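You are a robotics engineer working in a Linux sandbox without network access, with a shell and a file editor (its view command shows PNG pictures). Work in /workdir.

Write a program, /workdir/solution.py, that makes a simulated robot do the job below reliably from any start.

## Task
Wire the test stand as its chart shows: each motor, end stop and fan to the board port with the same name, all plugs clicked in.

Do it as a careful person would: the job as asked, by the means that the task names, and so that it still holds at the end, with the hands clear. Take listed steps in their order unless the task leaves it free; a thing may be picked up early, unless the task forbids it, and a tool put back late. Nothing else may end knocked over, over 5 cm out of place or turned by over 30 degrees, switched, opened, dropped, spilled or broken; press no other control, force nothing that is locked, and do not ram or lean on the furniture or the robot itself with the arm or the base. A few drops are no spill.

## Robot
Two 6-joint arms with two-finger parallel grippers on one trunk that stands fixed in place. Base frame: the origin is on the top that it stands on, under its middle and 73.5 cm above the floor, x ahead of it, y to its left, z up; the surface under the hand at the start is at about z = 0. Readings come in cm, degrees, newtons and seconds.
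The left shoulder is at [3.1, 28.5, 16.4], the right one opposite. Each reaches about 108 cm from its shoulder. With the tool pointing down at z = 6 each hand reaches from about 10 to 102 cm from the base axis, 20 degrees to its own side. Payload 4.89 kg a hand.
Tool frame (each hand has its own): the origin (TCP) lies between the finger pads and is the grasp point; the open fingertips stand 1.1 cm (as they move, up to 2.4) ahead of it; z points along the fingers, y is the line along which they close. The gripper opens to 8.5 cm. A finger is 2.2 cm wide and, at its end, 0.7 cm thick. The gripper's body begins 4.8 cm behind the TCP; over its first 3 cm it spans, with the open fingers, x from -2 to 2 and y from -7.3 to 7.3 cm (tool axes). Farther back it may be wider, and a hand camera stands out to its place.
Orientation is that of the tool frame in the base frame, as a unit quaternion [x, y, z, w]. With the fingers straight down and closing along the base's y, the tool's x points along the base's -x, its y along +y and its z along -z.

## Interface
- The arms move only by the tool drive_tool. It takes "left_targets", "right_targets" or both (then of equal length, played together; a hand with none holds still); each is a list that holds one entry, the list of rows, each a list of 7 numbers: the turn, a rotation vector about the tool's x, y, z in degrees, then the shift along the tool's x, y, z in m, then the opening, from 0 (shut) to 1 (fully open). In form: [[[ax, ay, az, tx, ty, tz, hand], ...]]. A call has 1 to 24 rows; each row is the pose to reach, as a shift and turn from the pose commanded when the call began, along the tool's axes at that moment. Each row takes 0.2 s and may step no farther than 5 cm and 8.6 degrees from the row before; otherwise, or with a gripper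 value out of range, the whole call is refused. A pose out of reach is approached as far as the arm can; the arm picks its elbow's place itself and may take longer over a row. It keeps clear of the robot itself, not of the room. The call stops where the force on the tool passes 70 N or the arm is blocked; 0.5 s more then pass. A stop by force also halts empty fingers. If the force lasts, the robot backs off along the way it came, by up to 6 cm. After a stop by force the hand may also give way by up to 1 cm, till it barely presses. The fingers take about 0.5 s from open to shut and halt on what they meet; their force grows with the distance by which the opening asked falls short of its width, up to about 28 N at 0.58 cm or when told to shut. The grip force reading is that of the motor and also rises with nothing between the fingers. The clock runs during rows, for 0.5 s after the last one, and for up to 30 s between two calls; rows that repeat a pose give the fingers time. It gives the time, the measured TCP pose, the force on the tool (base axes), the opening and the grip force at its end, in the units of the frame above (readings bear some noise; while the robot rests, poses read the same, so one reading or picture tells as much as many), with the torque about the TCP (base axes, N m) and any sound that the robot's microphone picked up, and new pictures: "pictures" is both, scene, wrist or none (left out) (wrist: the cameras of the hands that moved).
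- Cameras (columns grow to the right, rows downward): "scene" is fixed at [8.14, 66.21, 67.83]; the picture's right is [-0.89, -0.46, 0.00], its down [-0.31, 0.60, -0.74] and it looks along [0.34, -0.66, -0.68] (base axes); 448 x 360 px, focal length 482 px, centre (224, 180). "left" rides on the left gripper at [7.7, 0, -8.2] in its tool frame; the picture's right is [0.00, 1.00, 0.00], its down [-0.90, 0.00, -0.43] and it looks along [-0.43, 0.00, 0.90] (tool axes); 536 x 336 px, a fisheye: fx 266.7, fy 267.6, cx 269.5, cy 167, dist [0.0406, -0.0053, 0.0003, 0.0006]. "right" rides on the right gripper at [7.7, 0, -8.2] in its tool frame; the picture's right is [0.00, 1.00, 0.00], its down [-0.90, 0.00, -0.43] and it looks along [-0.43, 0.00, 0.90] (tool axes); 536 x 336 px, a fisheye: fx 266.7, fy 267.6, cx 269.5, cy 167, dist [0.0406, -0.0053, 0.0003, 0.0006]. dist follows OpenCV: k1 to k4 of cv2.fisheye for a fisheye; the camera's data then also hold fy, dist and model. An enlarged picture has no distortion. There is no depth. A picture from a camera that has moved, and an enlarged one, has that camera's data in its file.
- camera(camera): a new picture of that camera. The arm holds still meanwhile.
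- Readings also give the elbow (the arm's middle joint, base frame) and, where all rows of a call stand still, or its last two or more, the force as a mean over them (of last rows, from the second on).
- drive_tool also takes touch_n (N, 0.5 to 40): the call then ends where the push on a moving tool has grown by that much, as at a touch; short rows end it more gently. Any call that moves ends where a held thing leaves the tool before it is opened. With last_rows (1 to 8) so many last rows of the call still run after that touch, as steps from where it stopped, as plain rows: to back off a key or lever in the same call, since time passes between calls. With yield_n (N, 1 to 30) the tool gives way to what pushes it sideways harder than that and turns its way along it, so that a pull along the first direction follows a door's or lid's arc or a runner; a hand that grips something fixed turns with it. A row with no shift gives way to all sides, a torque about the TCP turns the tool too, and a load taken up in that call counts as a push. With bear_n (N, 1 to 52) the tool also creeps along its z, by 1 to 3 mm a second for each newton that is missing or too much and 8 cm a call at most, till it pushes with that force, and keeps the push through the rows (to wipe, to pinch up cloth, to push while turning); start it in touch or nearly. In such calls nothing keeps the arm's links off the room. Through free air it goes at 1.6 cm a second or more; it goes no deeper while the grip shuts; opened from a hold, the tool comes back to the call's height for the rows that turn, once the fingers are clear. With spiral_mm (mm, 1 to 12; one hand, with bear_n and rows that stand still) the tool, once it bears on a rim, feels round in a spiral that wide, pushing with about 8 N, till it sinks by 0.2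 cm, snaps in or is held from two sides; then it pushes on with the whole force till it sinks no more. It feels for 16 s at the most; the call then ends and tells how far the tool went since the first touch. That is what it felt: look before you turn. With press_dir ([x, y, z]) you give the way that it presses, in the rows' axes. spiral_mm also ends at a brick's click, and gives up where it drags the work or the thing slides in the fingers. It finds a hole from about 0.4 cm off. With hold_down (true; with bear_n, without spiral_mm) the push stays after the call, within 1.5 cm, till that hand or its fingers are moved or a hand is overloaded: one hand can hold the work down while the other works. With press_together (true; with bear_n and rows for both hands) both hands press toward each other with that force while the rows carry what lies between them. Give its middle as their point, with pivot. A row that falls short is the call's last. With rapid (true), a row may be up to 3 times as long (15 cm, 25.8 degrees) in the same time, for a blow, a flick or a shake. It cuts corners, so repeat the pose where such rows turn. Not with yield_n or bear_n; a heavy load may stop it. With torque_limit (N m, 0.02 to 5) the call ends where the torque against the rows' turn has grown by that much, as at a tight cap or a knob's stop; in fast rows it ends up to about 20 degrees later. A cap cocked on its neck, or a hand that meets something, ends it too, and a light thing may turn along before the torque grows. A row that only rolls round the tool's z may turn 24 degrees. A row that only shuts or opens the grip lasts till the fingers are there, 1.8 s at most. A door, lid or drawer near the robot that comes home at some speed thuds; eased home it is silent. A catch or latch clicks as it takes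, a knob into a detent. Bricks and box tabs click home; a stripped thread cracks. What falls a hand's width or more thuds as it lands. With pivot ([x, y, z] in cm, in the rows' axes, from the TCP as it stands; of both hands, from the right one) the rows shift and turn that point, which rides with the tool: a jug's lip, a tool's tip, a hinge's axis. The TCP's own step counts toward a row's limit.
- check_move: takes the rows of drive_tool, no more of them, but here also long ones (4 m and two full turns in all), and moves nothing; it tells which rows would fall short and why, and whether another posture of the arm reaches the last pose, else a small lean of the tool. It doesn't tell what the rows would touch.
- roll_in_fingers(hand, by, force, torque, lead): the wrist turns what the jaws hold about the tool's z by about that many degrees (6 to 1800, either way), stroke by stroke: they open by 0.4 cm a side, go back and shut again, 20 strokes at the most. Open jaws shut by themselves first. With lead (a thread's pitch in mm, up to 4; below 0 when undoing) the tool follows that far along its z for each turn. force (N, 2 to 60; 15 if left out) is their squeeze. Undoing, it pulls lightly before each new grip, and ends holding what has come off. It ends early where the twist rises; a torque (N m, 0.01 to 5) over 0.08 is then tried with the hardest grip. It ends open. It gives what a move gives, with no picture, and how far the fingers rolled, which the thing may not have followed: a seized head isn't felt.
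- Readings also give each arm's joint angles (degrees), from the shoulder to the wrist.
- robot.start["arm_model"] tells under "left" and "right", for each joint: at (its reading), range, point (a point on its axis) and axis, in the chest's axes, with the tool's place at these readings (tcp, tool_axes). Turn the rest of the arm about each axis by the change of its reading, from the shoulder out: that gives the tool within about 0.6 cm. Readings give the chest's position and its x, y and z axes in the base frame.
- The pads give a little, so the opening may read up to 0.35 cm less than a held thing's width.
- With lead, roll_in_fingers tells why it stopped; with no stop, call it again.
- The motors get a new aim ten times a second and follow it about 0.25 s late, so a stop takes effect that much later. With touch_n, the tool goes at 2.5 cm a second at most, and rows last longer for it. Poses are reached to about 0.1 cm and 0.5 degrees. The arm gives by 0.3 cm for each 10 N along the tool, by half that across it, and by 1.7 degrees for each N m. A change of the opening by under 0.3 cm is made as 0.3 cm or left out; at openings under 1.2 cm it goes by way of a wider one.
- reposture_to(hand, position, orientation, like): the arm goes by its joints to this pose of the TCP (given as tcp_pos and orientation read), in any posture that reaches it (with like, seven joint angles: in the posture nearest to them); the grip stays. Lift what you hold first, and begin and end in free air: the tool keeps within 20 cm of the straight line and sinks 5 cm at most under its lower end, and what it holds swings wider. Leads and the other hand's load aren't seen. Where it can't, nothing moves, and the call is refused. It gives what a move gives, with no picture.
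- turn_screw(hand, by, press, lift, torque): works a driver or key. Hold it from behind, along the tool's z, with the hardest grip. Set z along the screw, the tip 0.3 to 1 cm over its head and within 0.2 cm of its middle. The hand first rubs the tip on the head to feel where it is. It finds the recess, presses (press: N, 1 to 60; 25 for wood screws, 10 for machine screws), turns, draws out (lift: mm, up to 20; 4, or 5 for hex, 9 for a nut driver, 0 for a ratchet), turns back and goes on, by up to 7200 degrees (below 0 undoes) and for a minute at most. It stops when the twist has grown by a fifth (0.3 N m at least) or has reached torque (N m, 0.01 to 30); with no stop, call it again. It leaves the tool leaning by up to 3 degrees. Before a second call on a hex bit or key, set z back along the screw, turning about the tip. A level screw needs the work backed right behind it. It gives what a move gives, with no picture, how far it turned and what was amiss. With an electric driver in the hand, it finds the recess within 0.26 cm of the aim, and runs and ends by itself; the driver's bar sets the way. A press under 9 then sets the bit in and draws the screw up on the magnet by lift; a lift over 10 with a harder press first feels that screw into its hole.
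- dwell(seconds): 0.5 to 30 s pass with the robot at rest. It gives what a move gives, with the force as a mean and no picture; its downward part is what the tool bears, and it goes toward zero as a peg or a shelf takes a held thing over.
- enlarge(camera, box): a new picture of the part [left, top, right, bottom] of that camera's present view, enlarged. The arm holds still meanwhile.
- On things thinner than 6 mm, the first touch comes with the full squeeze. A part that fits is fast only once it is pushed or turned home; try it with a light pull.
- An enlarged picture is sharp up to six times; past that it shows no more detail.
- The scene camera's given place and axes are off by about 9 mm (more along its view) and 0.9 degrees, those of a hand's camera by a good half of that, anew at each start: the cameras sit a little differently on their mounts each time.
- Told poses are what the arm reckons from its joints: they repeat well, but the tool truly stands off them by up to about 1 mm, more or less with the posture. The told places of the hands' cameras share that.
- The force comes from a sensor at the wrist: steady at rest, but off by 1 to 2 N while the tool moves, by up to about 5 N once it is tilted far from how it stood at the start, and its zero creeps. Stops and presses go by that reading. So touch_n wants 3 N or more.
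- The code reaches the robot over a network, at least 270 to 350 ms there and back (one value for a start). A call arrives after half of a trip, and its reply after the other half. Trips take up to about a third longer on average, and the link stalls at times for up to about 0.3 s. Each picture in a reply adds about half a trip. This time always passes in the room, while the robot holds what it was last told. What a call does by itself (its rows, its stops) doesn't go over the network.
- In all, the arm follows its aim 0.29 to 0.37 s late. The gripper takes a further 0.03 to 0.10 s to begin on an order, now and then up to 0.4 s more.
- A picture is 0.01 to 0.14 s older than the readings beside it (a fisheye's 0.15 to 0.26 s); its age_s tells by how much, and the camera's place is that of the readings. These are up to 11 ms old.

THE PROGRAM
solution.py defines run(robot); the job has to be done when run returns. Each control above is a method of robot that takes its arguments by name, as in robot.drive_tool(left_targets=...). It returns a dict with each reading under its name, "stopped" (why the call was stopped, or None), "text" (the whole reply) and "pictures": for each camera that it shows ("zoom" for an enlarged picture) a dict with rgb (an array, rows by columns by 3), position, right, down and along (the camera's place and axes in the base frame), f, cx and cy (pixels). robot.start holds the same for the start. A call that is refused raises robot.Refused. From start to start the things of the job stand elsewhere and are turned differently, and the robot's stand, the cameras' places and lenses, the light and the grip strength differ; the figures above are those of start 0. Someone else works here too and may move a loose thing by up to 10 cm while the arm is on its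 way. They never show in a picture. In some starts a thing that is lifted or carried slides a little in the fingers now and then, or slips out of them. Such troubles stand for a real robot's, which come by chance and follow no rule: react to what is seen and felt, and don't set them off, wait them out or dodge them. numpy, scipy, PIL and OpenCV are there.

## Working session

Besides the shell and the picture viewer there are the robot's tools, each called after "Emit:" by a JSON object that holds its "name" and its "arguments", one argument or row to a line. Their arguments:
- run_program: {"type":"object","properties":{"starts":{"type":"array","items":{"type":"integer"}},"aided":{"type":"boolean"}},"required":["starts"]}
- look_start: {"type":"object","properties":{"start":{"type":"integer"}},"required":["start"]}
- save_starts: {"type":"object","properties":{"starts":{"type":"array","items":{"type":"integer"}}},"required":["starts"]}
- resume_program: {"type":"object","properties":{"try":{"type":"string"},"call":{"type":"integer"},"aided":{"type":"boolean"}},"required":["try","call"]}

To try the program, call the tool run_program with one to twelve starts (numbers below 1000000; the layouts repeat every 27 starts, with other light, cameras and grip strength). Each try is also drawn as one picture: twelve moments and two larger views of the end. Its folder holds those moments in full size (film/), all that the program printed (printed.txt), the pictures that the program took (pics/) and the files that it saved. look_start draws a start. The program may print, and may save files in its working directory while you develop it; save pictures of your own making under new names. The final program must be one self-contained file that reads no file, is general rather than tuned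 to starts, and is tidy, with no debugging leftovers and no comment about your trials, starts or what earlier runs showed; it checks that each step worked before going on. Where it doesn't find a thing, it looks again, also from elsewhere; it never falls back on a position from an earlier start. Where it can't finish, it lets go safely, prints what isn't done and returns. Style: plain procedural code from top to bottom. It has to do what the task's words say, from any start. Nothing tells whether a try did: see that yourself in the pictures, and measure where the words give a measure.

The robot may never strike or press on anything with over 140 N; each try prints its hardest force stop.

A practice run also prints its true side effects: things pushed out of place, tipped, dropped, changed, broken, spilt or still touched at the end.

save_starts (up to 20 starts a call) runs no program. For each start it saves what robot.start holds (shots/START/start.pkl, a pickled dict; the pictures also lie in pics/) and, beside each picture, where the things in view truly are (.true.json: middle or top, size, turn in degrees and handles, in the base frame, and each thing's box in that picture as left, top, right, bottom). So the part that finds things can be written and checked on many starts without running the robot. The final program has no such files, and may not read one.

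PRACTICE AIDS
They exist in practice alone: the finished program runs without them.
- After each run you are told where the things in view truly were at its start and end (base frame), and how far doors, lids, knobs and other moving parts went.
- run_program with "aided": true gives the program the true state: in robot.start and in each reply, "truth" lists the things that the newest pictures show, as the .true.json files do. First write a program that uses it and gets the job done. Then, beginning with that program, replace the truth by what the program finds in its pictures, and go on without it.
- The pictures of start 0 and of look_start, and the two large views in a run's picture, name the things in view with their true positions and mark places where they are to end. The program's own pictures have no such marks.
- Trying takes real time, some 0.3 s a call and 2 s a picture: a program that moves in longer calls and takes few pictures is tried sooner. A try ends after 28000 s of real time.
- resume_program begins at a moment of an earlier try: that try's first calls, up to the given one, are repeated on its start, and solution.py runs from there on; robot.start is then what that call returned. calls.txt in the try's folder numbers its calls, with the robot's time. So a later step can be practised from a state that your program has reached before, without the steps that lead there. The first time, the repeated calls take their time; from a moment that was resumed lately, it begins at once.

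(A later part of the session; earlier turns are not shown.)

```bash
cd /workdir; sed -n 1,520p solution.py
```

```text
"""Wires the test stand: every lead from its bracket to the board port of the same name.

Lengths are in cm. The stand's frame has x into its face, y to the left and its origin on
the top, under the middle of the face. A plug's frame has its origin in the middle of the
body and x towards the nose.
"""
import itertools

import cv2
import numpy as np
from scipy import ndimage
from scipy.spatial import ConvexHull, cKDTree
from scipy.spatial.transform import Rotation

SIDE = {"left": 1, "right": -1}

# The chart, and the ports from left to right.
CHART = {"HEAD FAN": "red", "X STOP": "yellow", "X": "black", "Y": "black",
         "Z": "black", "E": "black", "Y STOP": "yellow", "PART FAN": "red"}
BOARD_Y = [11.2, 8.0, 4.8, 1.6, -1.6, -4.8, -8.0, -11.2]
BRACKET_Y = [30.4, 25.8, 21.2, 16.4, -16.4, -21.2, -25.8, -30.4]
PORTS = list(zip(BOARD_Y + BRACKET_Y, 2 * list(CHART.values())))
MATE = dict(zip(BOARD_Y + BRACKET_Y, BRACKET_Y + BOARD_Y))
PORT_Z = 3.0
RIM_WIDTH = {"red": 0.83, "yellow": 1.07, "black": 1.31}
RIM_HEIGHT = 0.71
LABEL_WIDTH, LABEL_HEIGHT, LABEL_Z = 2.72, 1.63, 5.1

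# The leads.
COLOURS = ("black", "red", "yellow")
BODY = np.array([1.0, 0.7, 0.6])
NOSE_WIDTH = {"red": 0.68, "yellow": 0.92, "black": 1.16}
NOSE_END = 1.8
COLLAR_END = -1.4
CORD_RADIUS = 0.18
CORD_LENGTH = 32.0
BOW_DEPTH = 14.5

# The order of the jobs on one side, by their board ports, and where each one's lead is best laid out.
BERTHS = {1.6: (-9, 7), 8.0: (-9, 22), 4.8: (-9, 31), 11.2: (-22, 14)}

# The hands.
FULL_OPENING = 8.5
FINGERTIP = 2.35
FINGER_WIDTH, FINGER_THICKNESS = 2.2, 0.7
CAMERA_PLACE = np.array([7.7, 0.0, -8.2])
CAMERA_AXIS = np.array([-0.429, 0.0, 0.903])
LEAN = 14.0
STAND_OFF = 1.3
CARRYING_HEIGHT, HANGING_HEIGHTS = 4.6, (46, 36)
PARKING_ANGLE = 160
STIFFNESS = 28.0
UP = np.array([0.0, 0.0, 1.0])


# ---------------------------------------------------------------- geometry

def turn(axis, degrees):
    return Rotation.from_euler(axis, degrees, degrees=True).as_matrix()


def spin(vector):
    return Rotation.from_rotvec(vector).as_matrix()


def unit(v):
    return v / (np.linalg.norm(v, axis=-1, keepdims=True) + 1e-12)


def ramp(v, low, high):
    return np.clip((v - low) / (high - low), 0.0, 1.0)


def wrap(degrees):
    return (degrees + 180.0) % 360.0 - 180.0


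def heading(axes):
    return float(np.degrees(np.arctan2(axes[1, 0], axes[0, 0])))


def tool_axes(yaw=0.0, lean=0.0, roll=0.0):
    """Fingers down, then rolled, leant back from the heading and turned to it."""
    return turn("z", yaw) @ turn("x", roll) @ turn("y", 180.0 - lean)


def grid_search(score, centre, spans, steps):
    """The best point of a grid round the centre, and its score."""
    ticks = [c + step * np.arange(-round(span / step), round(span / step) + 1) for c, span, step in zip(centre, spans, steps)]
    points = np.stack(np.meshgrid(*ticks), -1).reshape(-1, len(centre))
    scores = np.concatenate([score(part) for part in np.array_split(points, len(points) // 4000 + 1)])
    return points[scores.argmax()], scores.max()


def robust_fit(residuals, start, spread, noise, centre=None):
    """One linearised fit that discounts outliers, with a normal prior of the given spread."""
    centre = start if centre is None else centre
    first = residuals(start)
    slopes = np.array([(residuals(start + 1e-3 * s * e) - first) / 1e-3
                       for s, e in zip(spread, np.eye(len(start)))]).T
    step = np.zeros(len(start))
    for width in (20, 10, 5, 3, 2, 2, 2, 2):
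        weight = 1 / (noise ** 2 + ((first + slopes @ step) / width) ** 2)
        normal = slopes.T @ (slopes * weight[:, None]) + np.eye(len(start))
        step = -np.linalg.solve(normal, slopes.T @ (weight * first) + (start - centre) / spread)
    return start + step * spread


# ---------------------------------------------------------------- cameras

def camera(picture):
    """A picture with its camera, in the base frame as the robot tells it."""
    u, _, v = np.linalg.svd(np.array([picture["right"], picture["down"], picture["along"]]).T)
    return {"rgb": picture["rgb"], "place": np.array(picture["position"], float), "axes": u @ v,
            "focal": np.array([picture["f"], picture.get("fy", picture["f"])]),
            "centre": np.array([picture["cx"], picture["cy"]]) - 0.5,
            "dist": picture.get("dist") if picture.get("model") == "fisheye" else None}


def remount(cam, error):
    """The camera shifted and turned along its own axes."""
    return dict(cam, place=cam["place"] + cam["axes"] @ error[:3], axes=cam["axes"] @ spin(error[3:]))


def seen_from(cam, origin, axes):
    """The camera in another frame."""
    return dict(cam, place=(cam["place"] - origin) @ axes, axes=axes.T @ cam["axes"])


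def project(cam, points):
    q = (points - cam["place"]) @ cam["axes"]
    if cam["dist"] is None:
        flat = q[..., :2] / np.maximum(q[..., 2:], 1e-3)
    else:
        angle = np.arctan2(np.linalg.norm(q[..., :2], axis=-1, keepdims=True), q[..., 2:])
        flat = unit(q[..., :2]) * angle * np.polyval([*cam["dist"][::-1], 1.0], angle ** 2)
    return cam["centre"] + cam["focal"] * flat


def in_picture(cam, pixels, margin=1):
    size = np.array(cam["rgb"].shape[1::-1])
    return ((pixels >= margin) & (pixels <= size - 1 - margin)).all(-1)


def sample(image, pixels):
    """Values of an image at an array of (column, row)."""
    count = pixels.size // 2
    rows = np.resize(pixels.astype(np.float32), (count // 1000 + 1, 1000, 2))
    values = cv2.remap(image, rows, None, cv2.INTER_LINEAR, borderMode=cv2.BORDER_REPLICATE)
    return values.reshape(-1, *image.shape[2:])[:count].reshape(pixels.shape[:-1] + image.shape[2:])


def brightness(cam):
    grey = cv2.cvtColor(cam["rgb"].astype(np.float32), cv2.COLOR_RGB2GRAY)
    return cv2.GaussianBlur(grey, (0, 0), 0.7)


def find_edges(cam, image, points, along, outward, reach, least, ridge=0.0):
    """Looks across a model's edges for a fall in the image, or for a light line of half width `ridge`.

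    Gives the pixels found, the directions searched and which of them are sound.
    """
    pixels = project(cam, points)
    tangent = unit(project(cam, points + 0.01 * along) - pixels)
    normal = tangent[:, ::-1] * [-1, 1]
    normal *= np.sign(((project(cam, points + 0.01 * outward) - pixels) * normal).sum(1, keepdims=True))
    gap = int(round(2 * ridge)) if ridge else 2
    offsets = np.arange(-int(2 * reach) - gap, int(2 * reach) + gap + 1) / 2
    line = pixels[:, None] + offsets[:, None] * normal[:, None]
    profile = np.mean([sample(image, line + k * tangent[:, None]) for k in range(-2, 3)], 0)
    inner, outer = profile[:, :-2 * gap], profile[:, 2 * gap:]
    score = profile[:, gap:-gap] - np.maximum(inner, outer) if ridge else inner - outer
    offsets = offsets[gap:-gap]
    best = (score * np.exp(-0.5 * (offsets / reach) ** 2)).argmax(1).clip(1, len(offsets) - 2)
    before, peak, after = (score[np.arange(len(best)), best + k] for k in (-1, 0, 1))
    shift = offsets[best] + (0.25 * (after - before) / np.maximum(2 * peak - before - after, 1e-6)).clip(-1, 1)
    sound = (peak > least) & (abs(shift) < reach - 0.5) & in_picture(cam, line).all(1)
    return pixels + shift[:, None] * normal, normal, sound


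# ---------------------------------------------------------------- the stand

def face_outlines(rectangles, count):
    """Points on the sides of rectangles (y, z, width, height) in the face, with their directions."""
    points, along, outward = [], [], []
    for (y, z, width, height), sign, t in itertools.product(rectangles, (1, -1), np.linspace(-0.75, 0.75, count)):
        points += [[0, y + sign * width / 2, z + t * height / 2], [0, y + t * width / 2, z + sign * height / 2]]
        along += [[0, 0, 1], [0, 1, 0]]
        outward += [[0, sign, 0], [0, 0, sign]]
    return np.array(points, float), np.array(along, float), np.array(outward, float)


def label_outlines(ys, count=7):
    return face_outlines([(y, LABEL_Z, LABEL_WIDTH, LABEL_HEIGHT) for y in ys], count)


def locate_stand(cams):
    """Rough (x, y, z, yaw) of the stand from its orange brackets and green board, or None."""
    brackets = np.array([[0, y + d, 3.0] for y in BRACKET_Y for d in (-1.5, 1.5)]
                        + [[x, y + d, 6.3] for y in BRACKET_Y[2:6] for d in (-1.5, 0, 1.5) for x in (0.5, 1.7)])
    beside = np.array([[0.5, y, z] for y in (-33.6, -13.2, 13.2, 33.6) for z in (3.0, 6.3)]
                      + [[x, y, z] for y in BRACKET_Y[2:6] for x, z in ((-0.6, 0.3), (3.0, 7.0))])
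    board = np.array([[x, y, 6.5] for x in (1.0, 4.5) for y in np.arange(-11, 12, 2)])
    marks = []
    for cam in cams:
        r, g, b = cv2.GaussianBlur(cam["rgb"].astype(np.float32) + 4, (0, 0), 1).transpose(2, 0, 1)
        marks.append((ramp(r / g, 1.6, 2.4) * ramp(g / b, 1.1, 1.5), ramp(g / r, 1.05, 1.4)))

    def score(poses):
        total = 0
        for points, mark, weight in ((brackets, 0, 1.0), (beside, 0, -0.8), (board, 1, 0.4)):
            world = poses[:, None, :3] + points @ turn("z", poses[:, 3:]).transpose(0, 2, 1)
            total += weight * np.mean([sample(m[mark], project(cam, world)) for cam, m in zip(cams, marks)], (0, 2))
        return total

    stand, _ = grid_search(score, [45, 0, 0, 0], [14, 24, 0, 12], [0.5, 0.8, 1, 2])
    stand, quality = grid_search(score, stand, [1.5, 1.5, 0, 3], [0.15, 0.15, 1, 0.5])
    return stand if quality > 0.5 else None


def label_offset(cam, image):
    """By how much the labels in a picture stand off their expected places."""
    points, _, outward = label_outlines(BOARD_Y + BRACKET_Y, 2)
    shown = in_picture(cam, project(cam, points), 20)
    points, outward = points[shown], outward[shown]
    ways = np.array([unit(points.mean(0) - cam["place"]), [0, 1, 0], UP])

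    def score(steps):
        inner, outer = (sample(image, project(cam, (steps @ ways)[:, None] + points + d * outward)) for d in (-0.14, 0.14))
        return np.clip(inner - outer, -0.3, 0.3).mean(1)

    return grid_search(score, [0, 0, 0], [2.4, 3.0, 3.0], [0.4, 0.15, 0.15])[0] @ ways


def calibrate(cams, stand):
    """Fits the stand's pose and the camera's mounting error to the labels in several pictures.

    Gives both, with the share of the labels' edges that agree.
    """
    points, along, outward = label_outlines(BOARD_Y + BRACKET_Y)
    images = [np.log(brightness(cam) + 10) for cam in cams]
    spread = np.array([2, 2, 0.03, 3] + 3 * [0.5] + 3 * [0.01] + len(cams) * (3 * [0.004] + 3 * [0.0001]))
    x = centre = np.r_[stand, np.zeros(len(spread) - 4)]

    def views(x):
        return [seen_from(remount(cam, x[4:10] + x[10 + 6 * i:16 + 6 * i]), x[:3], turn("z", x[3]))
                for i, cam in enumerate(cams)]

    def residuals(x):
        return np.concatenate([((project(cam, points[sound]) - pixels[sound]) * normal[sound]).sum(1)
                               for cam, (pixels, normal, sound) in zip(views(x), found)])

    for reach in (6, 5, 3, 3):
        found = [find_edges(cam, image, points + (label_offset(cam, image) if reach == 6 else 0), along, outward, reach, 0.08)
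                 for cam, image in zip(views(x), images)]
        x = robust_fit(residuals, x, spread, 0.5, centre)
    shown = sum(in_picture(cam, project(cam, points), 5).sum() for cam in views(x))
    return x[:4], x[4:10], (abs(residuals(x)) < 1).sum() / max(shown, 1)



# ---------------------------------------------------------------- the top and what lies on it

def colour_maps(rgb, bare):
    """How black, red, yellow, white and unlike the top each pixel is; `bare` marks where the top may show."""
    logs = np.log(cv2.GaussianBlur(rgb.astype(np.float32), (0, 0), 0.7) + 6)
    tones = np.dstack([logs[..., :2].mean(2), logs[..., 0] - logs[..., 1], logs[..., 1] - logs[..., 2]])
    top = np.median(tones[bare | ~bare.any()], 0)
    for size, darker in ((8, 0.9), (3.5, 0.45), (1.6, 0.3)):
        off = tones - top
        weight = (bare & (off[..., 0] > -darker) & (abs(off[..., 1:]) < 0.2).all(2)).astype(np.float32)
        small = cv2.resize(np.dstack([off * weight[..., None], weight]), None, fx=0.125, fy=0.125, interpolation=cv2.INTER_AREA)
        small = cv2.GaussianBlur(small, (0, 0), size)
        top = top + cv2.resize(small[..., :3] / (small[..., 3:] + 0.02), tones.shape[1::-1])
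    light, red, yellow = (tones - top).transpose(2, 0, 1)
    maps = {"red": ramp(red, 0.15, 0.75),
            "yellow": ramp(yellow, 0.15, 0.7) * ramp(red, 0.45, 0.2),
            "black": ramp(light + 0.5 * np.minimum(red + yellow, 0), -0.45, -1.1) * ramp(light, -0.15, -0.4)
            * ramp(red, 0.35, 0.1) * ramp(yellow, 0.3, 0.1),
            "white": ramp(yellow + red, -0.08, -0.35) * ramp(light, -0.55, -0.2)}
    maps["thing"] = np.max(list(maps.values()), 0)
    return maps


def overhead(cams, low, high, pixel, hidden=lambda ground: False):
    """Pictures from one place, joined into a view straight down on the top between two corners."""
    place = cams[0]["place"]
    xs, ys = (np.arange(a, b, pixel) for a, b in zip(low, high))
    ground = np.stack(np.meshgrid(xs, ys, [0.0], indexing="ij"), -1)[:, :, 0]
    maps, unseen = {}, np.ones(ground.shape[:2], bool)
    for cam in cams:
        pixels = project(cam, ground)
        shown = in_picture(cam, pixels, 3) & np.logical_not(hidden(ground))
        shown[:4] = False
        rgb = sample(cv2.GaussianBlur(cam["rgb"].astype(np.float32), (0, 0), 0.5), pixels)
        for name, values in colour_maps(rgb, shown & (ground[..., 0] < -1)).items():
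            maps[name] = np.where(shown & unseen, values, maps.get(name, 0))
        unseen &= ~shown
    maps = {name: cv2.GaussianBlur(values.astype(np.float32), (0, 0), 0.07 / pixel)
            for name, values in dict(maps, unseen=unseen).items()}
    return {"maps": maps, "ground": ground, "pixel": pixel, "place": place, "dist": None,
            "axes": np.array([[0, 1, 0], [1, 0, 0], [0, 0, -1.0]]),
            "focal": place[2] / pixel, "centre": (place[1::-1] - [ys[0], xs[0]]) / pixel}


def shows(view, name, points):
    return sample(view["maps"][name], project(view, points))


def lattice(xs, ys, zs):
    """Points indexed by height first."""
    return np.array([[[x, y, z] for x in xs for y in ys] for z in zs], float)


def placed(poses, points):
    """Points of a plug that lies flat at each (x, y, yaw)."""
    poses = np.atleast_2d(poses)
    origins = np.c_[poses[:, :2], np.full(len(poses), BODY[2])]
    turned = np.einsum("nij,...j->n...i", turn("z", poses[:, 2:]), points)
    return turned + origins.reshape(-1, *[1] * (points.ndim - 1), 3)


def plug_score(view, colour, poses):
    """How well a plug fits at each (x, y, yaw); about 1 at best."""
    half, length, tall = NOSE_WIDTH[colour] / 2, np.linspace(-0.8, 0.8, 5), (-0.45, 0.45)
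    terms = ((colour, 0.40, lattice(length, (-0.55, 0, 0.55), tall)),
             (colour, 0.10, lattice((-0.88, 0.88), (-0.45, 0, 0.45), tall)),
             (colour, -0.30, lattice(length, (-0.87, 0.87), tall)),
             (colour, -0.08, lattice((-1.2,), (-0.6, 0.6), tall)),
             (colour, -0.10, lattice((1.15,), (-0.2, 0, 0.2), (0.3, 0.55))),
             ("black", 0.10, lattice((-1.22,), (-0.25, 0, 0.25), (0.2,))),
             ("white", 0.30, lattice((1.2, 1.42, 1.65), (-0.18, 0, 0.18), (0.25,))),
             ("white", 0.10, lattice((1.2, 1.42, 1.65), (0.12 - half, half - 0.12), (0.25,))),
             ("white", -0.10, lattice((1.25, 1.6), (-half - 0.17, half + 0.17), (-0.2, 0.25))),
             ("white", -0.10, lattice((0.8, 2.0), (-0.2, 0, 0.2), (-0.2, 0.4))))
    return sum(weight * shows(view, name, placed(poses, points)).min(1).mean(1) for name, weight, points in terms)


def fit_plug(view, colour, pose, reach):
    def score(poses):
        return plug_score(view, colour, poses)

    pose, _ = grid_search(score, pose, [reach, reach, 20], [0.1, 0.1, 5])
    pose, quality = grid_search(score, pose, [0.09, 0.09, 6], [0.03, 0.03, 1.5])
    return np.array([*pose[:2], wrap(pose[2])]), quality


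def find_plugs(view, colour):
    """Poses of the loose plugs of a colour."""
    every = max(int(0.25 / view["pixel"]), 1)
    spots = view["ground"][::every, ::every] + BODY[2] * UP
    body, around, nose = (sample(cv2.GaussianBlur(view["maps"][name], (0, 0), size / view["pixel"]), project(view, spots))
                          for name, size in ((colour, 0.4), (colour, 1.5), ("white", 0.2)))
    spots = spots[(body > 0.5) & (around < 0.65) & (ndimage.maximum_filter(nose, 17) > 0.2) & (spots[..., 0] < -0.9)]
    poses = np.array([[*spot[:2], yaw] for spot in spots for yaw in range(-180, 180, 15)]).reshape(-1, 3)
    scores = plug_score(view, colour, poses) if len(poses) else np.zeros(0)
    plugs = []
    while len(poses) and scores.max() > 0.35:
        pose, quality = fit_plug(view, colour, poses[scores.argmax()], 0.3)
        if quality > 0.45 and all(np.linalg.norm(pose[:2] - other[:2]) > 1.25 for other in plugs):
            plugs.append(pose)
        scores[np.linalg.norm(poses[:, :2] - poses[scores.argmax(), :2], axis=1) < 0.9] = 0
    return plugs


def cord_start(view, pose, height=BODY[2]):
    """Where a plug's cord appears to begin on the top, and the plug's heading there."""
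    ends = placed(pose, np.array([[COLLAR_END, 0, height - BODY[2]], [0, 0, height - BODY[2]]]))[0] - view["place"]
    start, middle = view["place"] + ends * (CORD_RADIUS - view["place"][2]) / ends[:, 2:]
    return np.array([*start[:2], np.arctan2(*(middle - start)[1::-1])])


def trace_cord(view, colour, start, ends):
    """Follows a cord for its length. Gives (cost, path) to each of the ends, and last to anywhere."""
    step, bends = 0.5, np.radians([0, -5, 5, -11, 11, -19, 19, -32, 32])
    maps = view["maps"]
    credit = np.max([0.8 * ramp(maps[colour], 0.05, 0.4) + 0.2 * maps[colour], 0.55 * maps["unseen"], 0.6 * maps["thing"]], 0)
    paths = np.array([[[*start[:2], CORD_RADIUS]]] * len(bends))
    angles, costs = start[2] + np.pi + bends, bends ** 2
    best = [(np.inf, None)] * (len(ends) + 1)
    for count in range(1, int((CORD_LENGTH + 4) / step)):
        parent = np.repeat(np.arange(len(paths)), len(bends))
        angles = (angles[:, None] + bends).ravel()
        points = paths[parent, -1] + step * np.c_[np.cos(angles), np.sin(angles), 0 * angles]
        gain = sample(credit, project(view, points)) * (points[:, 0] < 0.5)
        costs = (costs[:, None] + 2.5 * bends ** 2).ravel() + 1 - gain
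        order = np.argsort(costs)
        coarse = np.where(gain > 0.62, 1.0, 2.5)[:, None]
        cells = (np.round(np.c_[points[:, :2] / 0.2, angles / 0.12] / coarse) * coarse)[order] @ [1e8, 1e4, 1]
        keep = order[np.sort(np.unique(cells, return_index=True)[1])[:900]]
        paths, angles, costs = np.concatenate([paths[parent[keep]], points[keep, None]], 1), angles[keep], costs[keep]
        misfit = 0.4 * (count * step - CORD_LENGTH) ** 2
        for k, end in enumerate(ends):
            total = costs + misfit + 6 * ((paths[:, -1, :2] - end[:2]) ** 2).sum(1) + 12 * (1 - np.cos(angles - end[2]))
            if total.min() < best[k][0]:
                best[k] = (total.min(), paths[total.argmin()])
        if count == int(CORD_LENGTH / step):
            best[-1] = (costs[0], paths[0])
    return best


def bow(port):
    """The curve in which a lead lies between a port and its mate."""
    angles = np.linspace(0, np.pi, 65)
    ys = (port + MATE[port]) / 2 + (port - MATE[port]) / 2 * np.cos(angles)
    return np.c_[-1.5 - (BOW_DEPTH - 1.5) * np.sin(angles), ys, np.full(len(ys), CORD_RADIUS)]


def cord_end(path):
    """The pose of a plug that would sit at the start of a cord's path."""
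    way = unit(path[0, :2] - path[3, :2])
    return np.array([*(path[0, :2] - COLLAR_END * way), np.degrees(np.arctan2(way[1], way[0]))])


def is_loose(lead):
    return all(end["port"] is None for end in lead["ends"])


def find_leads(view, plugged):
    """The leads in view, each with its colour, the path of its cord, and its two ends in the path's order.

    An end has the port that it is in, or the pose of its loose plug, and whether that was seen or only guessed.
    """
    leads = []
    for colour in COLOURS:
        ports = [y for y, kind in PORTS if kind == colour and y in plugged]
        loose = [pose for pose in find_plugs(view, colour)
                 if all(pose[0] < -3 or abs(pose[1] - cord_start(view, (-1, y, 0), PORT_Z)[1]) > 1.0 for y in ports)]
        ends = [{"port": y, "pose": None, "seen": True} for y in ports] + [{"port": None, "pose": pose, "seen": True} for pose in loose]
        starts = [cord_start(view, (-BODY[0], y, 0), PORT_Z) for y in ports] + [cord_start(view, pose) for pose in loose]
        traces = [trace_cord(view, colour, start, starts) for start in starts]
        free, pairs = set(range(len(ends))), []
        for i, j in itertools.permutations(free, 2):
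            first, second = (MATE.get(ends[k]["port"]) for k in (i, j))
            if first in plugged and first == ends[j]["port"]:
                pairs.append((traces[i][j][0] - 1e6, i, j))
            elif first not in plugged and second not in plugged and None in (first, second):
                pairs.append((traces[i][j][0], i, j))
        for cost, i, j in sorted(pairs):
            if cost < 30 and {i, j} <= free:
                free -= {i, j}
                path = traces[i][j][1] if traces[i][j][0] < 40 else bow(ends[i]["port"])
                leads.append({"colour": colour, "path": path, "ends": (ends[i], ends[j])})
        for i in sorted(free, key=lambda i: (ends[i]["port"] is None, traces[i][-1][0])):
            cost, path = traces[i][-1]
            shared = [(cKDTree(lead["path"]).query(path)[0] < 0.5).mean() for lead in leads if lead["colour"] == colour]
            if ends[i]["port"] is None and (cost > 35 or sum(shared) > 0.5 or abs(path[:, 1].mean()) > 38):
                continue
            leads.append({"colour": colour, "path": path, "ends": (ends[i], {"port": None, "pose": cord_end(path[::-1]), "seen": False})})
    return [lead for lead in leads if not is_loose(lead) or (shows(view, lead["colour"], lead["path"]) > 0.2).mean() > 0.35]


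# ---------------------------------------------------------------- the plug in the hand

def edge_maps(cam):
    """How strongly each pixel is a level edge, an upright edge, and the far edge of something white."""
    logs = np.log(cv2.GaussianBlur(cam["rgb"].astype(np.float32), (0, 0), 1.2) + 12)
    down = cv2.GaussianBlur(cv2.Sobel(logs, cv2.CV_32F, 0, 1) / 8, (0, 1), 4)
    right = cv2.GaussianBlur(cv2.Sobel(logs, cv2.CV_32F, 1, 0) / 8, (1, 0), 0, sigmaY=3)
    return [s / (s + 0.03) for s in (np.linalg.norm(down, axis=2), np.linalg.norm(right, axis=2), np.maximum(-down[..., 2], 0))]


def held_score(cam, maps, colour, poses):
    """How well the edges of a plug, seen from behind and above, fit at each (x, y, z, pitch)."""
    level, upright, white = maps
    half, pitches = NOSE_WIDTH[colour] / 2, turn("y", poses[:, 3:]).transpose(0, 2, 1)

    def pixels(xs, ys, zs):
        return project(cam, poses[:, None, :3] + lattice(xs, ys, zs).reshape(-1, 3) @ pitches)

    front, tip = pixels([0.965], (-0.55, -0.25, 0, 0.25, 0.55), [0.6]), pixels([NOSE_END], (0.12 - half, 0, half - 0.12), [0.28])
    body = ((level, 1.0, pixels([-0.935], (-0.56, -0.5, 0.5, 0.56), [-0.6])),
            (level, 0.8, pixels([-0.99], (-0.5, -0.25, 0, 0.25, 0.5), [0.6])),
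            (level, 1.2, front),
            (level, 0.5, pixels([COLLAR_END], (-0.27, 0.27), [-0.4])),
            (level, 0.5, pixels([-1.0], (-0.2, 0, 0.2), [0.49])),
            (upright, 0.6, pixels([-1.25], (-0.4, 0.4), (-0.15, 0, 0.15))),
            (upright, 0.8, pixels((-0.7, -0.3, 0.1, 0.5), (-0.7, 0.7), [0.55])))
    nose = ((white, 1.0, tip), (upright, 0.6, pixels((1.55, 1.7), (-half, half), [0.28])))
    body, nose = (sum(weight * sample(image, points).mean(1) for image, weight, points in terms) for terms in (body, nose))
    shown = ramp(tip[..., 1].mean(1) - front[..., 1].mean(1), 2, 6)
    return (body + shown * nose + (1 - shown) * 0.17 * body) / 7


def fit_held(cam, colour, centre):
    """The (x, y, z, pitch) of the plug between the fingers, and how well it fits.

    The picture tells little along the line of sight, so the plug's x is kept near the one given.
    """
    maps = edge_maps(cam)
    ways = np.array([[0, 0, 1, 0], [0, 1, 0, 0], [0, 0, 0, 1], [*unit(centre - cam["place"]), 0]])

    def score(steps):
        offsets = steps @ ways
        return held_score(cam, maps, colour, offsets + [*centre, 0]) - 0.015 * np.log1p((offsets / [0.1, 0.4, 0.5, 20]) ** 2).sum(1)

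    step, _ = grid_search(score, [0, 0, 6, 0], [1.1, 0.36, 30, 0], [0.035, 0.03, 2, 1])
    step, _ = grid_search(score, step, [0.06, 0.03, 4, 0.6], [0.02, 0.015, 1, 0.075])
    pose = step @ ways + [*centre, 0]
    return pose, held_score(cam, maps, colour, pose[None])[0]


def fit_port(cam, colour, port):
    """The middle of a port's light rim, and how well it shows."""
    blue = np.log(cv2.GaussianBlur(cam["rgb"][..., 2].astype(np.float32), (0, 0), 1.0) + 12)
    points, _, outward = face_outlines([(port, PORT_Z, RIM_WIDTH[colour], RIM_HEIGHT)], 7)

    def score(steps):
        rim, inner, outer = (sample(blue, project(cam, steps[:, None] + points + d * outward)) for d in (0, -0.08, 0.08))
        return np.tanh(np.maximum(rim - np.maximum(inner, outer), 0) / 0.4).mean(1)

    step, _ = grid_search(score, [0, 0, 0], [0, 0.5, 0.5], [1, 0.02, 0.02])
    step, quality = grid_search(score, step, [0, 0.02, 0.02], [1, 0.005, 0.005])
    return step + [0, port, PORT_Z], quality


# ---------------------------------------------------------------- the hands

def new_hand(robot, name):
    hand = {"robot": robot, "name": name, "side": SIDE[name], "half": -SIDE[name], "reading": robot.start,
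```

```bash
cd /workdir; sed -n 520,1000p solution.py
```

```text
    hand = {"robot": robot, "name": name, "side": SIDE[name], "half": -SIDE[name], "reading": robot.start,
            "origin": np.zeros(3), "axes": np.eye(3), "mount": np.zeros(6), "opening": FULL_OPENING,
            "measured": False, "sounds": ""}
    hand["aim"] = tool_pose(hand)
    hand["camera"] = seen_from(camera(robot.start["pictures"][name]), *hand["aim"])
    return hand


def read(hand, name):
    return hand["reading"][f"{hand['name']}_{name}"]


def tool_pose(hand):
    """Place and axes of the tool in the stand's frame."""
    axes = Rotation.from_quat(read(hand, "orientation")).as_matrix()
    return (read(hand, "tcp_pos") - hand["origin"]) @ hand["axes"], hand["axes"].T @ axes


def force(hand):
    return read(hand, "ft_force") @ hand["axes"]


def heard(hand, sound):
    """Whether a sound has come since it was last asked for."""
    sounds, hand["sounds"] = hand["sounds"], hand["sounds"].replace(sound, "")
    return sound in sounds


def in_base_frame(hand, points):
    return hand["origin"][:2] + points[..., :2] @ hand["axes"][:2, :2].T


def set_frame(hand, stand):
    hand["origin"], hand["axes"] = stand[:3], turn("z", stand[3])
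    hand["aim"] = tool_pose(hand)


def move(hand, *stops, opening=None, pace=4.5, **options):
    """Drives the tool through (place, axes) stops, `pace` cm to a row. False if it was stopped or fell short."""
    hand["opening"] = hand["opening"] if opening is None else opening
    poses = [hand["aim"]]
    for place, axes in stops:
        start, start_axes = poses[-1]
        swing = Rotation.from_matrix(start_axes.T @ axes).as_rotvec()
        count = int(max(np.linalg.norm(place - start) / pace, np.degrees(np.linalg.norm(swing)) / min(8, 3 * pace))) + 1
        poses += [(start + t * (place - start), start_axes @ spin(t * swing)) for t in np.arange(1, count + 1) / count]
    poses = poses[1:] + poses[-1:]
    while poses:
        start, start_axes = hand["aim"]
        swings = Rotation.from_matrix([start_axes.T @ axes for _, axes in poses[:24]]).as_rotvec(degrees=True)
        count = int(np.argmax(np.r_[np.linalg.norm(swings, axis=1) > 90, True]))
        rows = [[*swing, *((place - start) @ start_axes / 100), hand["opening"] / FULL_OPENING]
                for swing, (place, _) in zip(swings[:count], poses)]
        hand["reading"] = hand["robot"].drive_tool(**{hand["name"] + "_targets": [np.array(rows).tolist()]}, **options)
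        hand["sounds"] += hand["reading"].get("heard", "")
        hand["aim"], poses = poses[count - 1], poses[count:]
        short = np.linalg.norm(tool_pose(hand)[0] - hand["aim"][0]) - np.linalg.norm(force(hand)) / 15
        if hand["reading"]["stopped"] or short > (3.0 if poses else 0.6):
            hand["aim"] = tool_pose(hand)
            return False
    return True


def shift(hand, step, **options):
    place, axes = hand["aim"]
    return move(hand, (place + step, axes), **options)


def trim(hand, place, axes):
    """Takes out what is left between a pose in free air and the one measured."""
    for _ in range(3):
        now, now_axes = hand["aim"] = tool_pose(hand)
        if np.linalg.norm(now - place) < 0.035 and abs(now_axes - axes).max() < 0.008:
            break
        move(hand, (place, axes), pace=1.0)
    hand["aim"] = place, axes


def viewpoint(point, distance, axes):
    """The tool's pose from which its camera looks at a point."""
    return point - axes @ (CAMERA_PLACE + distance * CAMERA_AXIS), axes


def enlarged(hand, column, row, size):
    box = [int(v) for v in (column - size / 2, row - size / 2, column + size / 2, row + size / 2)]
    return camera(hand["robot"].enlarge(camera=hand["name"], box=box)["pictures"]["zoom"])


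def look(hand, column, row, size):
    """An enlarged picture, with the calibrated camera in the stand's frame."""
    return seen_from(remount(enlarged(hand, column, row, size), hand["mount"]), hand["origin"], hand["axes"])


def look_at(hand, point, size):
    place, axes = tool_pose(hand)
    column, row = project(hand["camera"], (point - place) @ axes)
    height, width = hand["camera"]["rgb"].shape[:2]
    return look(hand, np.clip(column, size / 2, width - size / 2), np.clip(row, size / 2, height - size / 2), size)


def rise(hand, height):
    place, axes = hand["aim"]
    return np.array([*place[:2], max(place[2], height)]), axes


def turning(hand, pose):
    """Stops on the way to a pose, so that the wrist doesn't turn through its far side."""
    start, end = (wrap(heading(axes) + 180) for _, axes in (hand["aim"], pose))
    halfway = (rise(hand, 14)[0] + pose[0]) / 2, tool_axes((start + end) / 2)
    return [halfway, pose] if abs(end - start) > 150 else [pose]


def travel(hand, pose, opening):
    """Goes up and over to a pose in free air. If the arm is held up, it draws towards the middle and tries again."""
    for _ in range(4):
        if move(hand, rise(hand, 14), *turning(hand, pose), opening=opening):
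            return True
        x, y, _ = hand["aim"][0]
        if np.linalg.norm(hand["aim"][0] - pose[0]) < 4:
            break
        shift(hand, np.array([np.clip(-9 - x, -2, 2), np.clip(-y, -5, 5), 0]), touch_n=6)
    return False


def swung(hand, degrees):
    """A high pose with the arm swung outwards about its base."""
    side = hand["side"]
    base = np.array([*hand["robot"].start["arm_model"][hand["name"]]["point"][0][:2], 45.0])
    place = base + turn("z", side * degrees) @ [36, -13 * side, 0]
    return (place - hand["origin"]) @ hand["axes"], hand["axes"].T @ tool_axes(side * degrees)


def is_parked(hand):
    return np.linalg.norm(tool_pose(hand)[0] - swung(hand, PARKING_ANGLE)[0]) < 10


def park(hand):
    """Swings an arm out of the other one's way. Gives whether it is there."""
    if not is_parked(hand) and travel(hand, swung(hand, 0), FULL_OPENING):
        move(hand, *[swung(hand, degrees) for degrees in range(20, PARKING_ANGLE + 1, 20)])
    return is_parked(hand)


def unpark(hand):
    if is_parked(hand):
        move(hand, *[swung(hand, degrees) for degrees in range(PARKING_ANGLE - 20, -1, -20)])


def in_reach(hand, *stops):
    start, start_axes = hand["aim"]
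    rows = [[*Rotation.from_matrix(start_axes.T @ axes).as_rotvec(degrees=True), *((place - start) @ start_axes / 100), 0.3]
            for place, axes in stops]
    return "every row is in reach" in hand["robot"].check_move(**{hand["name"] + "_targets": [np.array(rows).tolist()]})["text"]


# ---------------------------------------------------------------- getting to know the stand

def find_stand(hand):
    """Rough pose of the stand in the base frame, or None."""
    for x, lean in ((35, -5), (31, 5), (40, -5)):
        cams = []
        for y in (14, -14):
            move(hand, rise(hand, 38), (np.array([x, y * hand["side"], 38.0]), tool_axes(0, lean)))
            cams.append(camera(hand["robot"].camera(camera=hand["name"])["pictures"][hand["name"]]))
        stand = locate_stand(cams)
        if stand is not None:
            return stand
    return None


def measure_stand(hand, stand):
    """Looks at the labels from several sides to learn where the stand and the hand's camera truly are.

    Gives the best pose of the stand that is known.
    """
    side = -hand["side"]
    set_frame(hand, stand)
    for further in (0, 3, -2):
        cams = []
        for y, yaw, lean, roll in ((14, 0, 30, 0), (8, -40, 22, 0), (16, 0, 2, -24), (23, 40, 22, 0), (14, 10, 12, 20)):
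            move(hand, viewpoint(np.array([0, y * side, 4.0]), 24 + further, tool_axes(yaw * side, lean, roll * side)))
            cams.append(enlarged(hand, 269, 130, 200))
        for further_off in (0, 0.8, -0.8):
            found, mount, agreeing = calibrate(cams, stand + [further_off, 0, 0, 0])
            if agreeing > 0.8:
                hand["mount"], hand["measured"] = mount, True
                set_frame(hand, found)
                return found
    return stand


# ---------------------------------------------------------------- picking up

def survey(hand, plugged, aside):
    """A view of the half of the top that this hand serves, and the leads in it."""
    def robot_body(ground):
        x, y = np.moveaxis(in_base_frame(hand, ground), -1, 0)
        return (x < 16.5) & (abs(y) > 31) | (x < 7) & (abs(y) < 9)

    axes = tool_axes(0, -13)
    place = np.array([-17.5, (14 + aside) * hand["half"], 46])
    travel(hand, (place - axes @ CAMERA_PLACE, axes), FULL_OPENING)
    cams = [look(hand, column, 108, 216) for column in (174, 364)]
    view = overhead(cams, (-42, place[1] - 38), (2, place[1] + 38), 0.08, robot_body)
    return view, find_leads(view, plugged)


def look_closely(hand, colour, *poses):
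    """A close view of some plugs and their poses there, or None if one has gone."""
    middle, axes = np.mean(poses, 0)[:2], tool_axes(np.clip(poses[0][2], -45, 45), -5)
    move(hand, (np.array([max(middle[0], -28), middle[1], 25]) - axes @ CAMERA_PLACE, axes))
    view = overhead([look_at(hand, np.array([*middle, 0]), 130)], middle - 7, middle + 7, 0.04)
    poses, qualities = zip(*[fit_plug(view, colour, pose, 0.8 / len(poses)) for pose in poses])
    return (view, *poses) if min(qualities) > 0.45 else None


def pinch_pose(point, yaw, lean, clearance):
    """The tool's pose with the fingertips over a point and their lowest corner so far above the top."""
    axes = tool_axes(yaw, lean)
    tip = np.array([*point[:2], clearance + FINGER_WIDTH / 2 * abs(np.sin(np.radians(lean)))])
    return tip - FINGERTIP * axes[:, 2], axes


def plug_pinch(pose, clearance=0.14):
    return pinch_pose(placed(pose, np.array([-0.35, 0, 0]))[0], pose[2], LEAN, clearance)


def raised(pose, height):
    return pose[0] + height * UP, pose[1]


def clears_stand(pose):
    """Whether the fingers, the knuckles, the camera and the wrist keep off the stand and its chart."""
    parts = (((-1.1, 1.1), 1.9, FINGERTIP), ((-1.5, 1.5), 4.0, -1.5), ((-2, 2), 6.5, -4.8), ((4, 10), 3, -6.7), ((-6, 6), 6, -24))
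    x, y, z = (pose[0] + np.array([[x, y, z] for xs, half, z in parts for x in xs for y in (-half, half)]) @ pose[1].T).T
    return bool(((x < -0.7) | (x < 4) & (z > np.where(abs(y) < 11, 7, 11))).all())


def can_pinch(hand, *poses):
    return all(map(clears_stand, poses)) and in_reach(hand, raised(poses[0], 12), *poses, raised(poses[-1], 12))


def pinch(hand, pose, opening, short):
    """Comes down on a pose and shuts the fingers. Gives the width held, or 0 if they were stopped more than `short` above it."""
    if not move(hand, rise(hand, 14), *turning(hand, raised(pose, 12)), raised(pose, 3.5), opening=opening):
        return 0.0
    trim(hand, *raised(pose, 3.5))
    if not move(hand, pose, touch_n=4) and hand["aim"][0][2] > pose[0][2] + short:
        return 0.0
    move(hand, opening=0)
    return read(hand, "gripper_width")


def let_go(hand):
    """Opens the fingers and lifts them clear, giving way to a cord that clings to them."""
    narrow = np.clip(read(hand, "gripper_width") + 0.9, 1.5, FULL_OPENING)
    move(hand, opening=narrow)
    for opening in (narrow, max(narrow, 4.0)):
        for _ in range(3):
            if shift(hand, np.array([-0.2, 0, 2.6]), opening=opening, touch_n=4):
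                break
            way = 2.5 * unit(force(hand) * [1, 1, 0.5])
            shift(hand, np.array([min(way[0], -2.5 - hand["aim"][0][0]), *way[1:]]), touch_n=4)
    move(hand, rise(hand, 14))


def take_plug(hand, view, pose, opening=2.3):
    """Gives the width held, and the grip: the plug's middle in the tool's frame, and the lean that holds it level."""
    beside = placed(pose, lattice(np.arange(-1.6, 1.0, 0.15), (-1.8, -1.6, -1.4, -1.2, -1.0, 1.0, 1.2, 1.4, 1.6, 1.8), (-0.4,)))
    width = pinch(hand, plug_pinch(pose, 0.42 if shows(view, "thing", beside).max() > 0.75 else 0.14), opening, 0.5)
    place, axes = tool_pose(hand)
    return width, ((np.array([*pose[:2], BODY[2]]) - place) @ axes * [1, 0, 1], LEAN)


def holding(grip, centre, yaw=0.0, roll=0.0):
    """The tool's pose that puts the held plug level at a place and heading."""
    axes = tool_axes(yaw, grip[1], roll)
    return np.array(centre) - axes @ grip[0], axes


def set_down(hand, grip):
    place, axes = hand["aim"]
    shift(hand, (BODY[2] + 0.15 - (place + axes @ grip[0])[2]) * UP, touch_n=4)


def free_spot(view, near):
    """A bare place on the top close to a point."""
    spots = lattice(np.arange(-20, -6.5), near[1] + np.arange(-6, 6.5), [0])[0]
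    clutter = sample(cv2.GaussianBlur(view["maps"]["thing"], (0, 0), 2.2 / view["pixel"]), project(view, spots))
    return spots[(clutter + 0.008 * np.linalg.norm(spots[:, :2] - near, axis=1)).argmin(), :2]


def roll_over(hand, grip, pose):
    """Lifts a lead by a plug that lay on its side, and lowers it with the plug tipped, so that both fall flat."""
    x, y, yaw = pose
    for height, inward, roll in itertools.product((24, 12), (0, 5), (52, -52)):
        spot = [np.clip(x, -24, -9), y - inward * np.sign(y)]
        stops = [holding(grip, [x, y, 4], yaw), holding(grip, [*spot, height], yaw),
                 holding(grip, [*spot, height], yaw, roll), holding(grip, [*spot, 2], yaw, roll)]
        if can_pinch(hand, *stops):
            return move(hand, *stops, touch_n=5) or set_down(hand, grip)


# ---------------------------------------------------------------- plugging in

def nose_depth(hand, grip):
    place, axes = tool_pose(hand)
    return (place + axes @ grip[0])[0] + NOSE_END


def line_up(hand, colour, grip, port):
    """Holds a plug just before a port and looks at both. Gives the grip as it is seen and the port's mouth, or None."""
    for _ in range(3):
        trim(hand, *holding(grip, [-NOSE_END - STAND_OFF, port, PORT_Z]))
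        place, axes = tool_pose(hand)
        cam = look(hand, 269, 235, 120)
        pose, quality = fit_held(cam, colour, place + axes @ grip[0])
        lean = grip[1] + pose[3] - 2
        if quality < 0.6 or not -4 < lean < 40:
            return None
        settled = abs(max(lean, 4) - grip[1]) < 5
        grip = (pose[:3] + 0.035 * UP - place) @ axes, max(lean, 4)
        if settled:
            mouth, shown = fit_port(cam, colour, port)
            return grip, mouth if shown > 0.45 else np.array([0, port, PORT_Z])
    return None


def push_on(hand, grip, hardest, mouth, deepest):
    """Pushes a plug on in short steps and eases off. Gives "clicked", "blocked" at the mouth, "stuck" inside, or "nothing"."""
    heard(hand, "snap")
    depths, outcome = 2 * [nose_depth(hand, grip)], None
    while outcome is None:
        shift(hand, np.array([0.25, 0, 0]), pace=0.5)
        depths.append(nose_depth(hand, grip))
        push = -force(hand)[0]
        if heard(hand, "snap"):
            outcome = "clicked"
        elif push > 17 and depths[-1] < min(mouth, depths[-3] + 0.08):
            outcome = "blocked"
        elif push > hardest or depths[-1] > deepest or len(depths) > 20:
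            outcome = "stuck" if push > 15 else "nothing"
    shift(hand, np.array([force(hand)[0] / STIFFNESS, 0, 0]))
    return outcome


def press_home(hand, port):
    """Presses on the plug in a port with the fingers astride its cord. Gives whether it sits home.

    The fingers may meet the plug's back or its collar, so how deep they get tells little.
    """
    place, axes = plug_pinch(np.array([-BODY[0], port, 0]), PORT_Z - BODY[2] + 0.14)
    corner = np.array([-FINGER_WIDTH / 2, 0, FINGERTIP])
    behind = place - [2.9, 0, 0], axes
    move(hand, rise(hand, 14), raised(behind, 5), opening=2.0)
    move(hand, behind, touch_n=4)
    move(hand, opening=1.0)
    grip = corner + [BODY[0], 0, 0] @ axes, LEAN
    move(hand, (place - [1.7, 0, 0], axes), pace=1.0, touch_n=4)
    outcome = push_on(hand, grip, 42, -0.1, 1.6)
    shift(hand, np.array([-0.6, 0, 0]))
    let_go(hand)
    return outcome in ("clicked", "stuck")


def insert(hand, colour, grip, port):
    """From just before a port, pushes the held plug in. Gives how that went, and the grip."""
    outcome = "blocked"
    for dither in (0, 0.1, -0.15):
        lined = line_up(hand, colour, grip, port)
        if lined is None:
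            break
        grip, mouth = lined
        before = holding(grip, mouth + [-NOSE_END - 0.3, 0, dither])
        move(hand, before, pace=0.5, touch_n=4)
        trim(hand, *before)
        outcome = push_on(hand, grip, 32, 0.45, 1.25)
        if outcome != "blocked":
            break
        grip = grip[0] - [nose_depth(hand, grip) - 0.05, 0, 0] @ before[1], grip[1]
        shift(hand, np.array([-STAND_OFF, 0, 0]), pace=1.0)
    return outcome, grip


def bring_home(hand, view, colour, grip, port, route):
    """Takes the held plug along a route to a port. Gives whether it clicked in; if not, it is laid down again."""
    stops = [holding(grip, point) for point in route + [(-5, port, 4.2), (-NOSE_END - STAND_OFF, port, PORT_Z)]]
    outcome, spot = None, None
    if move(hand, rise(hand, 6), *stops, touch_n=7) and read(hand, "gripper_width") > 1:
        outcome, grip = insert(hand, colour, grip, port)
        spot = free_spot(view, (-10, port))
    if outcome not in ("clicked", "stuck") and read(hand, "gripper_width") > 1:
        if spot is not None:
            move(hand, holding(grip, [-5, port, PORT_Z]), holding(grip, [*spot, 4]), touch_n=12)
        set_down(hand, grip)
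    let_go(hand)
    return outcome == "clicked" or outcome == "stuck" and press_home(hand, port)


def plug_in(hand, view, end, port, route):
    """Picks up a loose plug and puts it in a port. Gives whether it clicked in."""
    close = look_closely(hand, end["colour"], end["pose"])
    if close is None:
        return False
    width, grip = take_plug(hand, *close)
    if abs(width - 2 * BODY[1]) < 0.08:
        return bring_home(hand, view, end["colour"], grip, port, route)
    if 1 < width < 2:
        roll_over(hand, grip, close[1])
    let_go(hand)
    return False


def plug_afresh(hand, view, colour, port, route):
    """Pulls a plug out of its port and brings it back by a route. Gives whether the port has its plug after that."""
    width = pinch(hand, plug_pinch(np.array([-BODY[0], port, 0]), PORT_Z - BODY[2] + 0.14), 2.3, 0.3)
    for _ in range(14 if abs(width - 2 * BODY[1]) < 0.08 else 0):
        place, axes = tool_pose(hand)
        shift(hand, np.array([-0.25, 0, 0]), pace=0.5)
        if heard(hand, "pop"):
            grip = ([-BODY[0], port, PORT_Z] - place) @ axes * [1, 0, 1], LEAN
            shift(hand, np.array([-3.0, 0, 0]), pace=1.0)
            return bring_home(hand, view, colour, grip, port, route)
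        if place[0] < -BODY[0] - 1.7:
            break
    let_go(hand)
    return press_home(hand, port)


# ---------------------------------------------------------------- making room

def depth_in(points, outlines):
    """How far points lie inside the deepest of some outlines; below 0 outside of them all."""
    depth = np.full(points.shape[:-1], -99.0)
    for outline in outlines:
        sides = ConvexHull(outline[:, :2]).equations
        depth = np.maximum(depth, -(points[..., :2] @ sides[:, :2].T + sides[:, 2]).max(-1))
    return depth


def distance(points, others):
    return cKDTree(others).query(points)[0]


def plug_points(ends):
    poses = np.array([end["pose"] for end in ends if end["port"] is None] + [[99.0, 0, 0]])
    return placed(poses, lattice((-1, 0, 1, 1.7), (-0.55, 0.55), (0,))).reshape(-1, 3)[:, :2]


def finely(path):
    return np.linspace(path[:-1], path[1:], 5, endpoint=False).transpose(1, 0, 2).reshape(-1, 3)


def covered(view, lead, other):
    """For each millimetre along a lead's cord, whether another lead lies over it there; of two alike, whether they meet."""
    fine = finely(lead["path"])
    apart = np.minimum(distance(fine, finely(other["path"])), distance(fine[:, :2], plug_points(other["ends"])) - 0.3)
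    if other["colour"] == lead["colour"]:
        return apart < 0.3
    own, others = (shows(view, which["colour"], fine) for which in (lead, other))
    return (apart < 0.4) & (own < 0.5 * others) & (others > 0.35)


def cord_points(leads):
    return np.vstack([np.full((1, 2), 99.0)] + [lead["path"][:, :2] for lead in leads])


def loose_ends(view, leads):
    """Each loose plug with its lead, its cord's path from there, the lead's other end, and what else lies about."""
    ends = []
    for lead in leads:
        others = [other for other in leads if other is not lead]
        around = {"cords": cord_points(others), "anchored": cord_points(itertools.filterfalse(is_loose, others)),
                  "plugs": plug_points([end for other in others for end in other["ends"]])}
        under = np.any([covered(view, lead, other) & is_loose(other) for other in others] + [finely(lead["path"])[:, 2] < 0], 0)
        for way in (1, -1):
            (end, partner), path = lead["ends"][::way], lead["path"][::way]
            if end["port"] is None:
                ends.append(dict(end, **around, lead=lead, colour=lead["colour"], path=path[:, :2], partner=partner,
                                 pinned=any(covered(view, lead, other).any() for other in others),
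                                 free=0.1 * np.argmax(np.r_[under[::way], True])))
```

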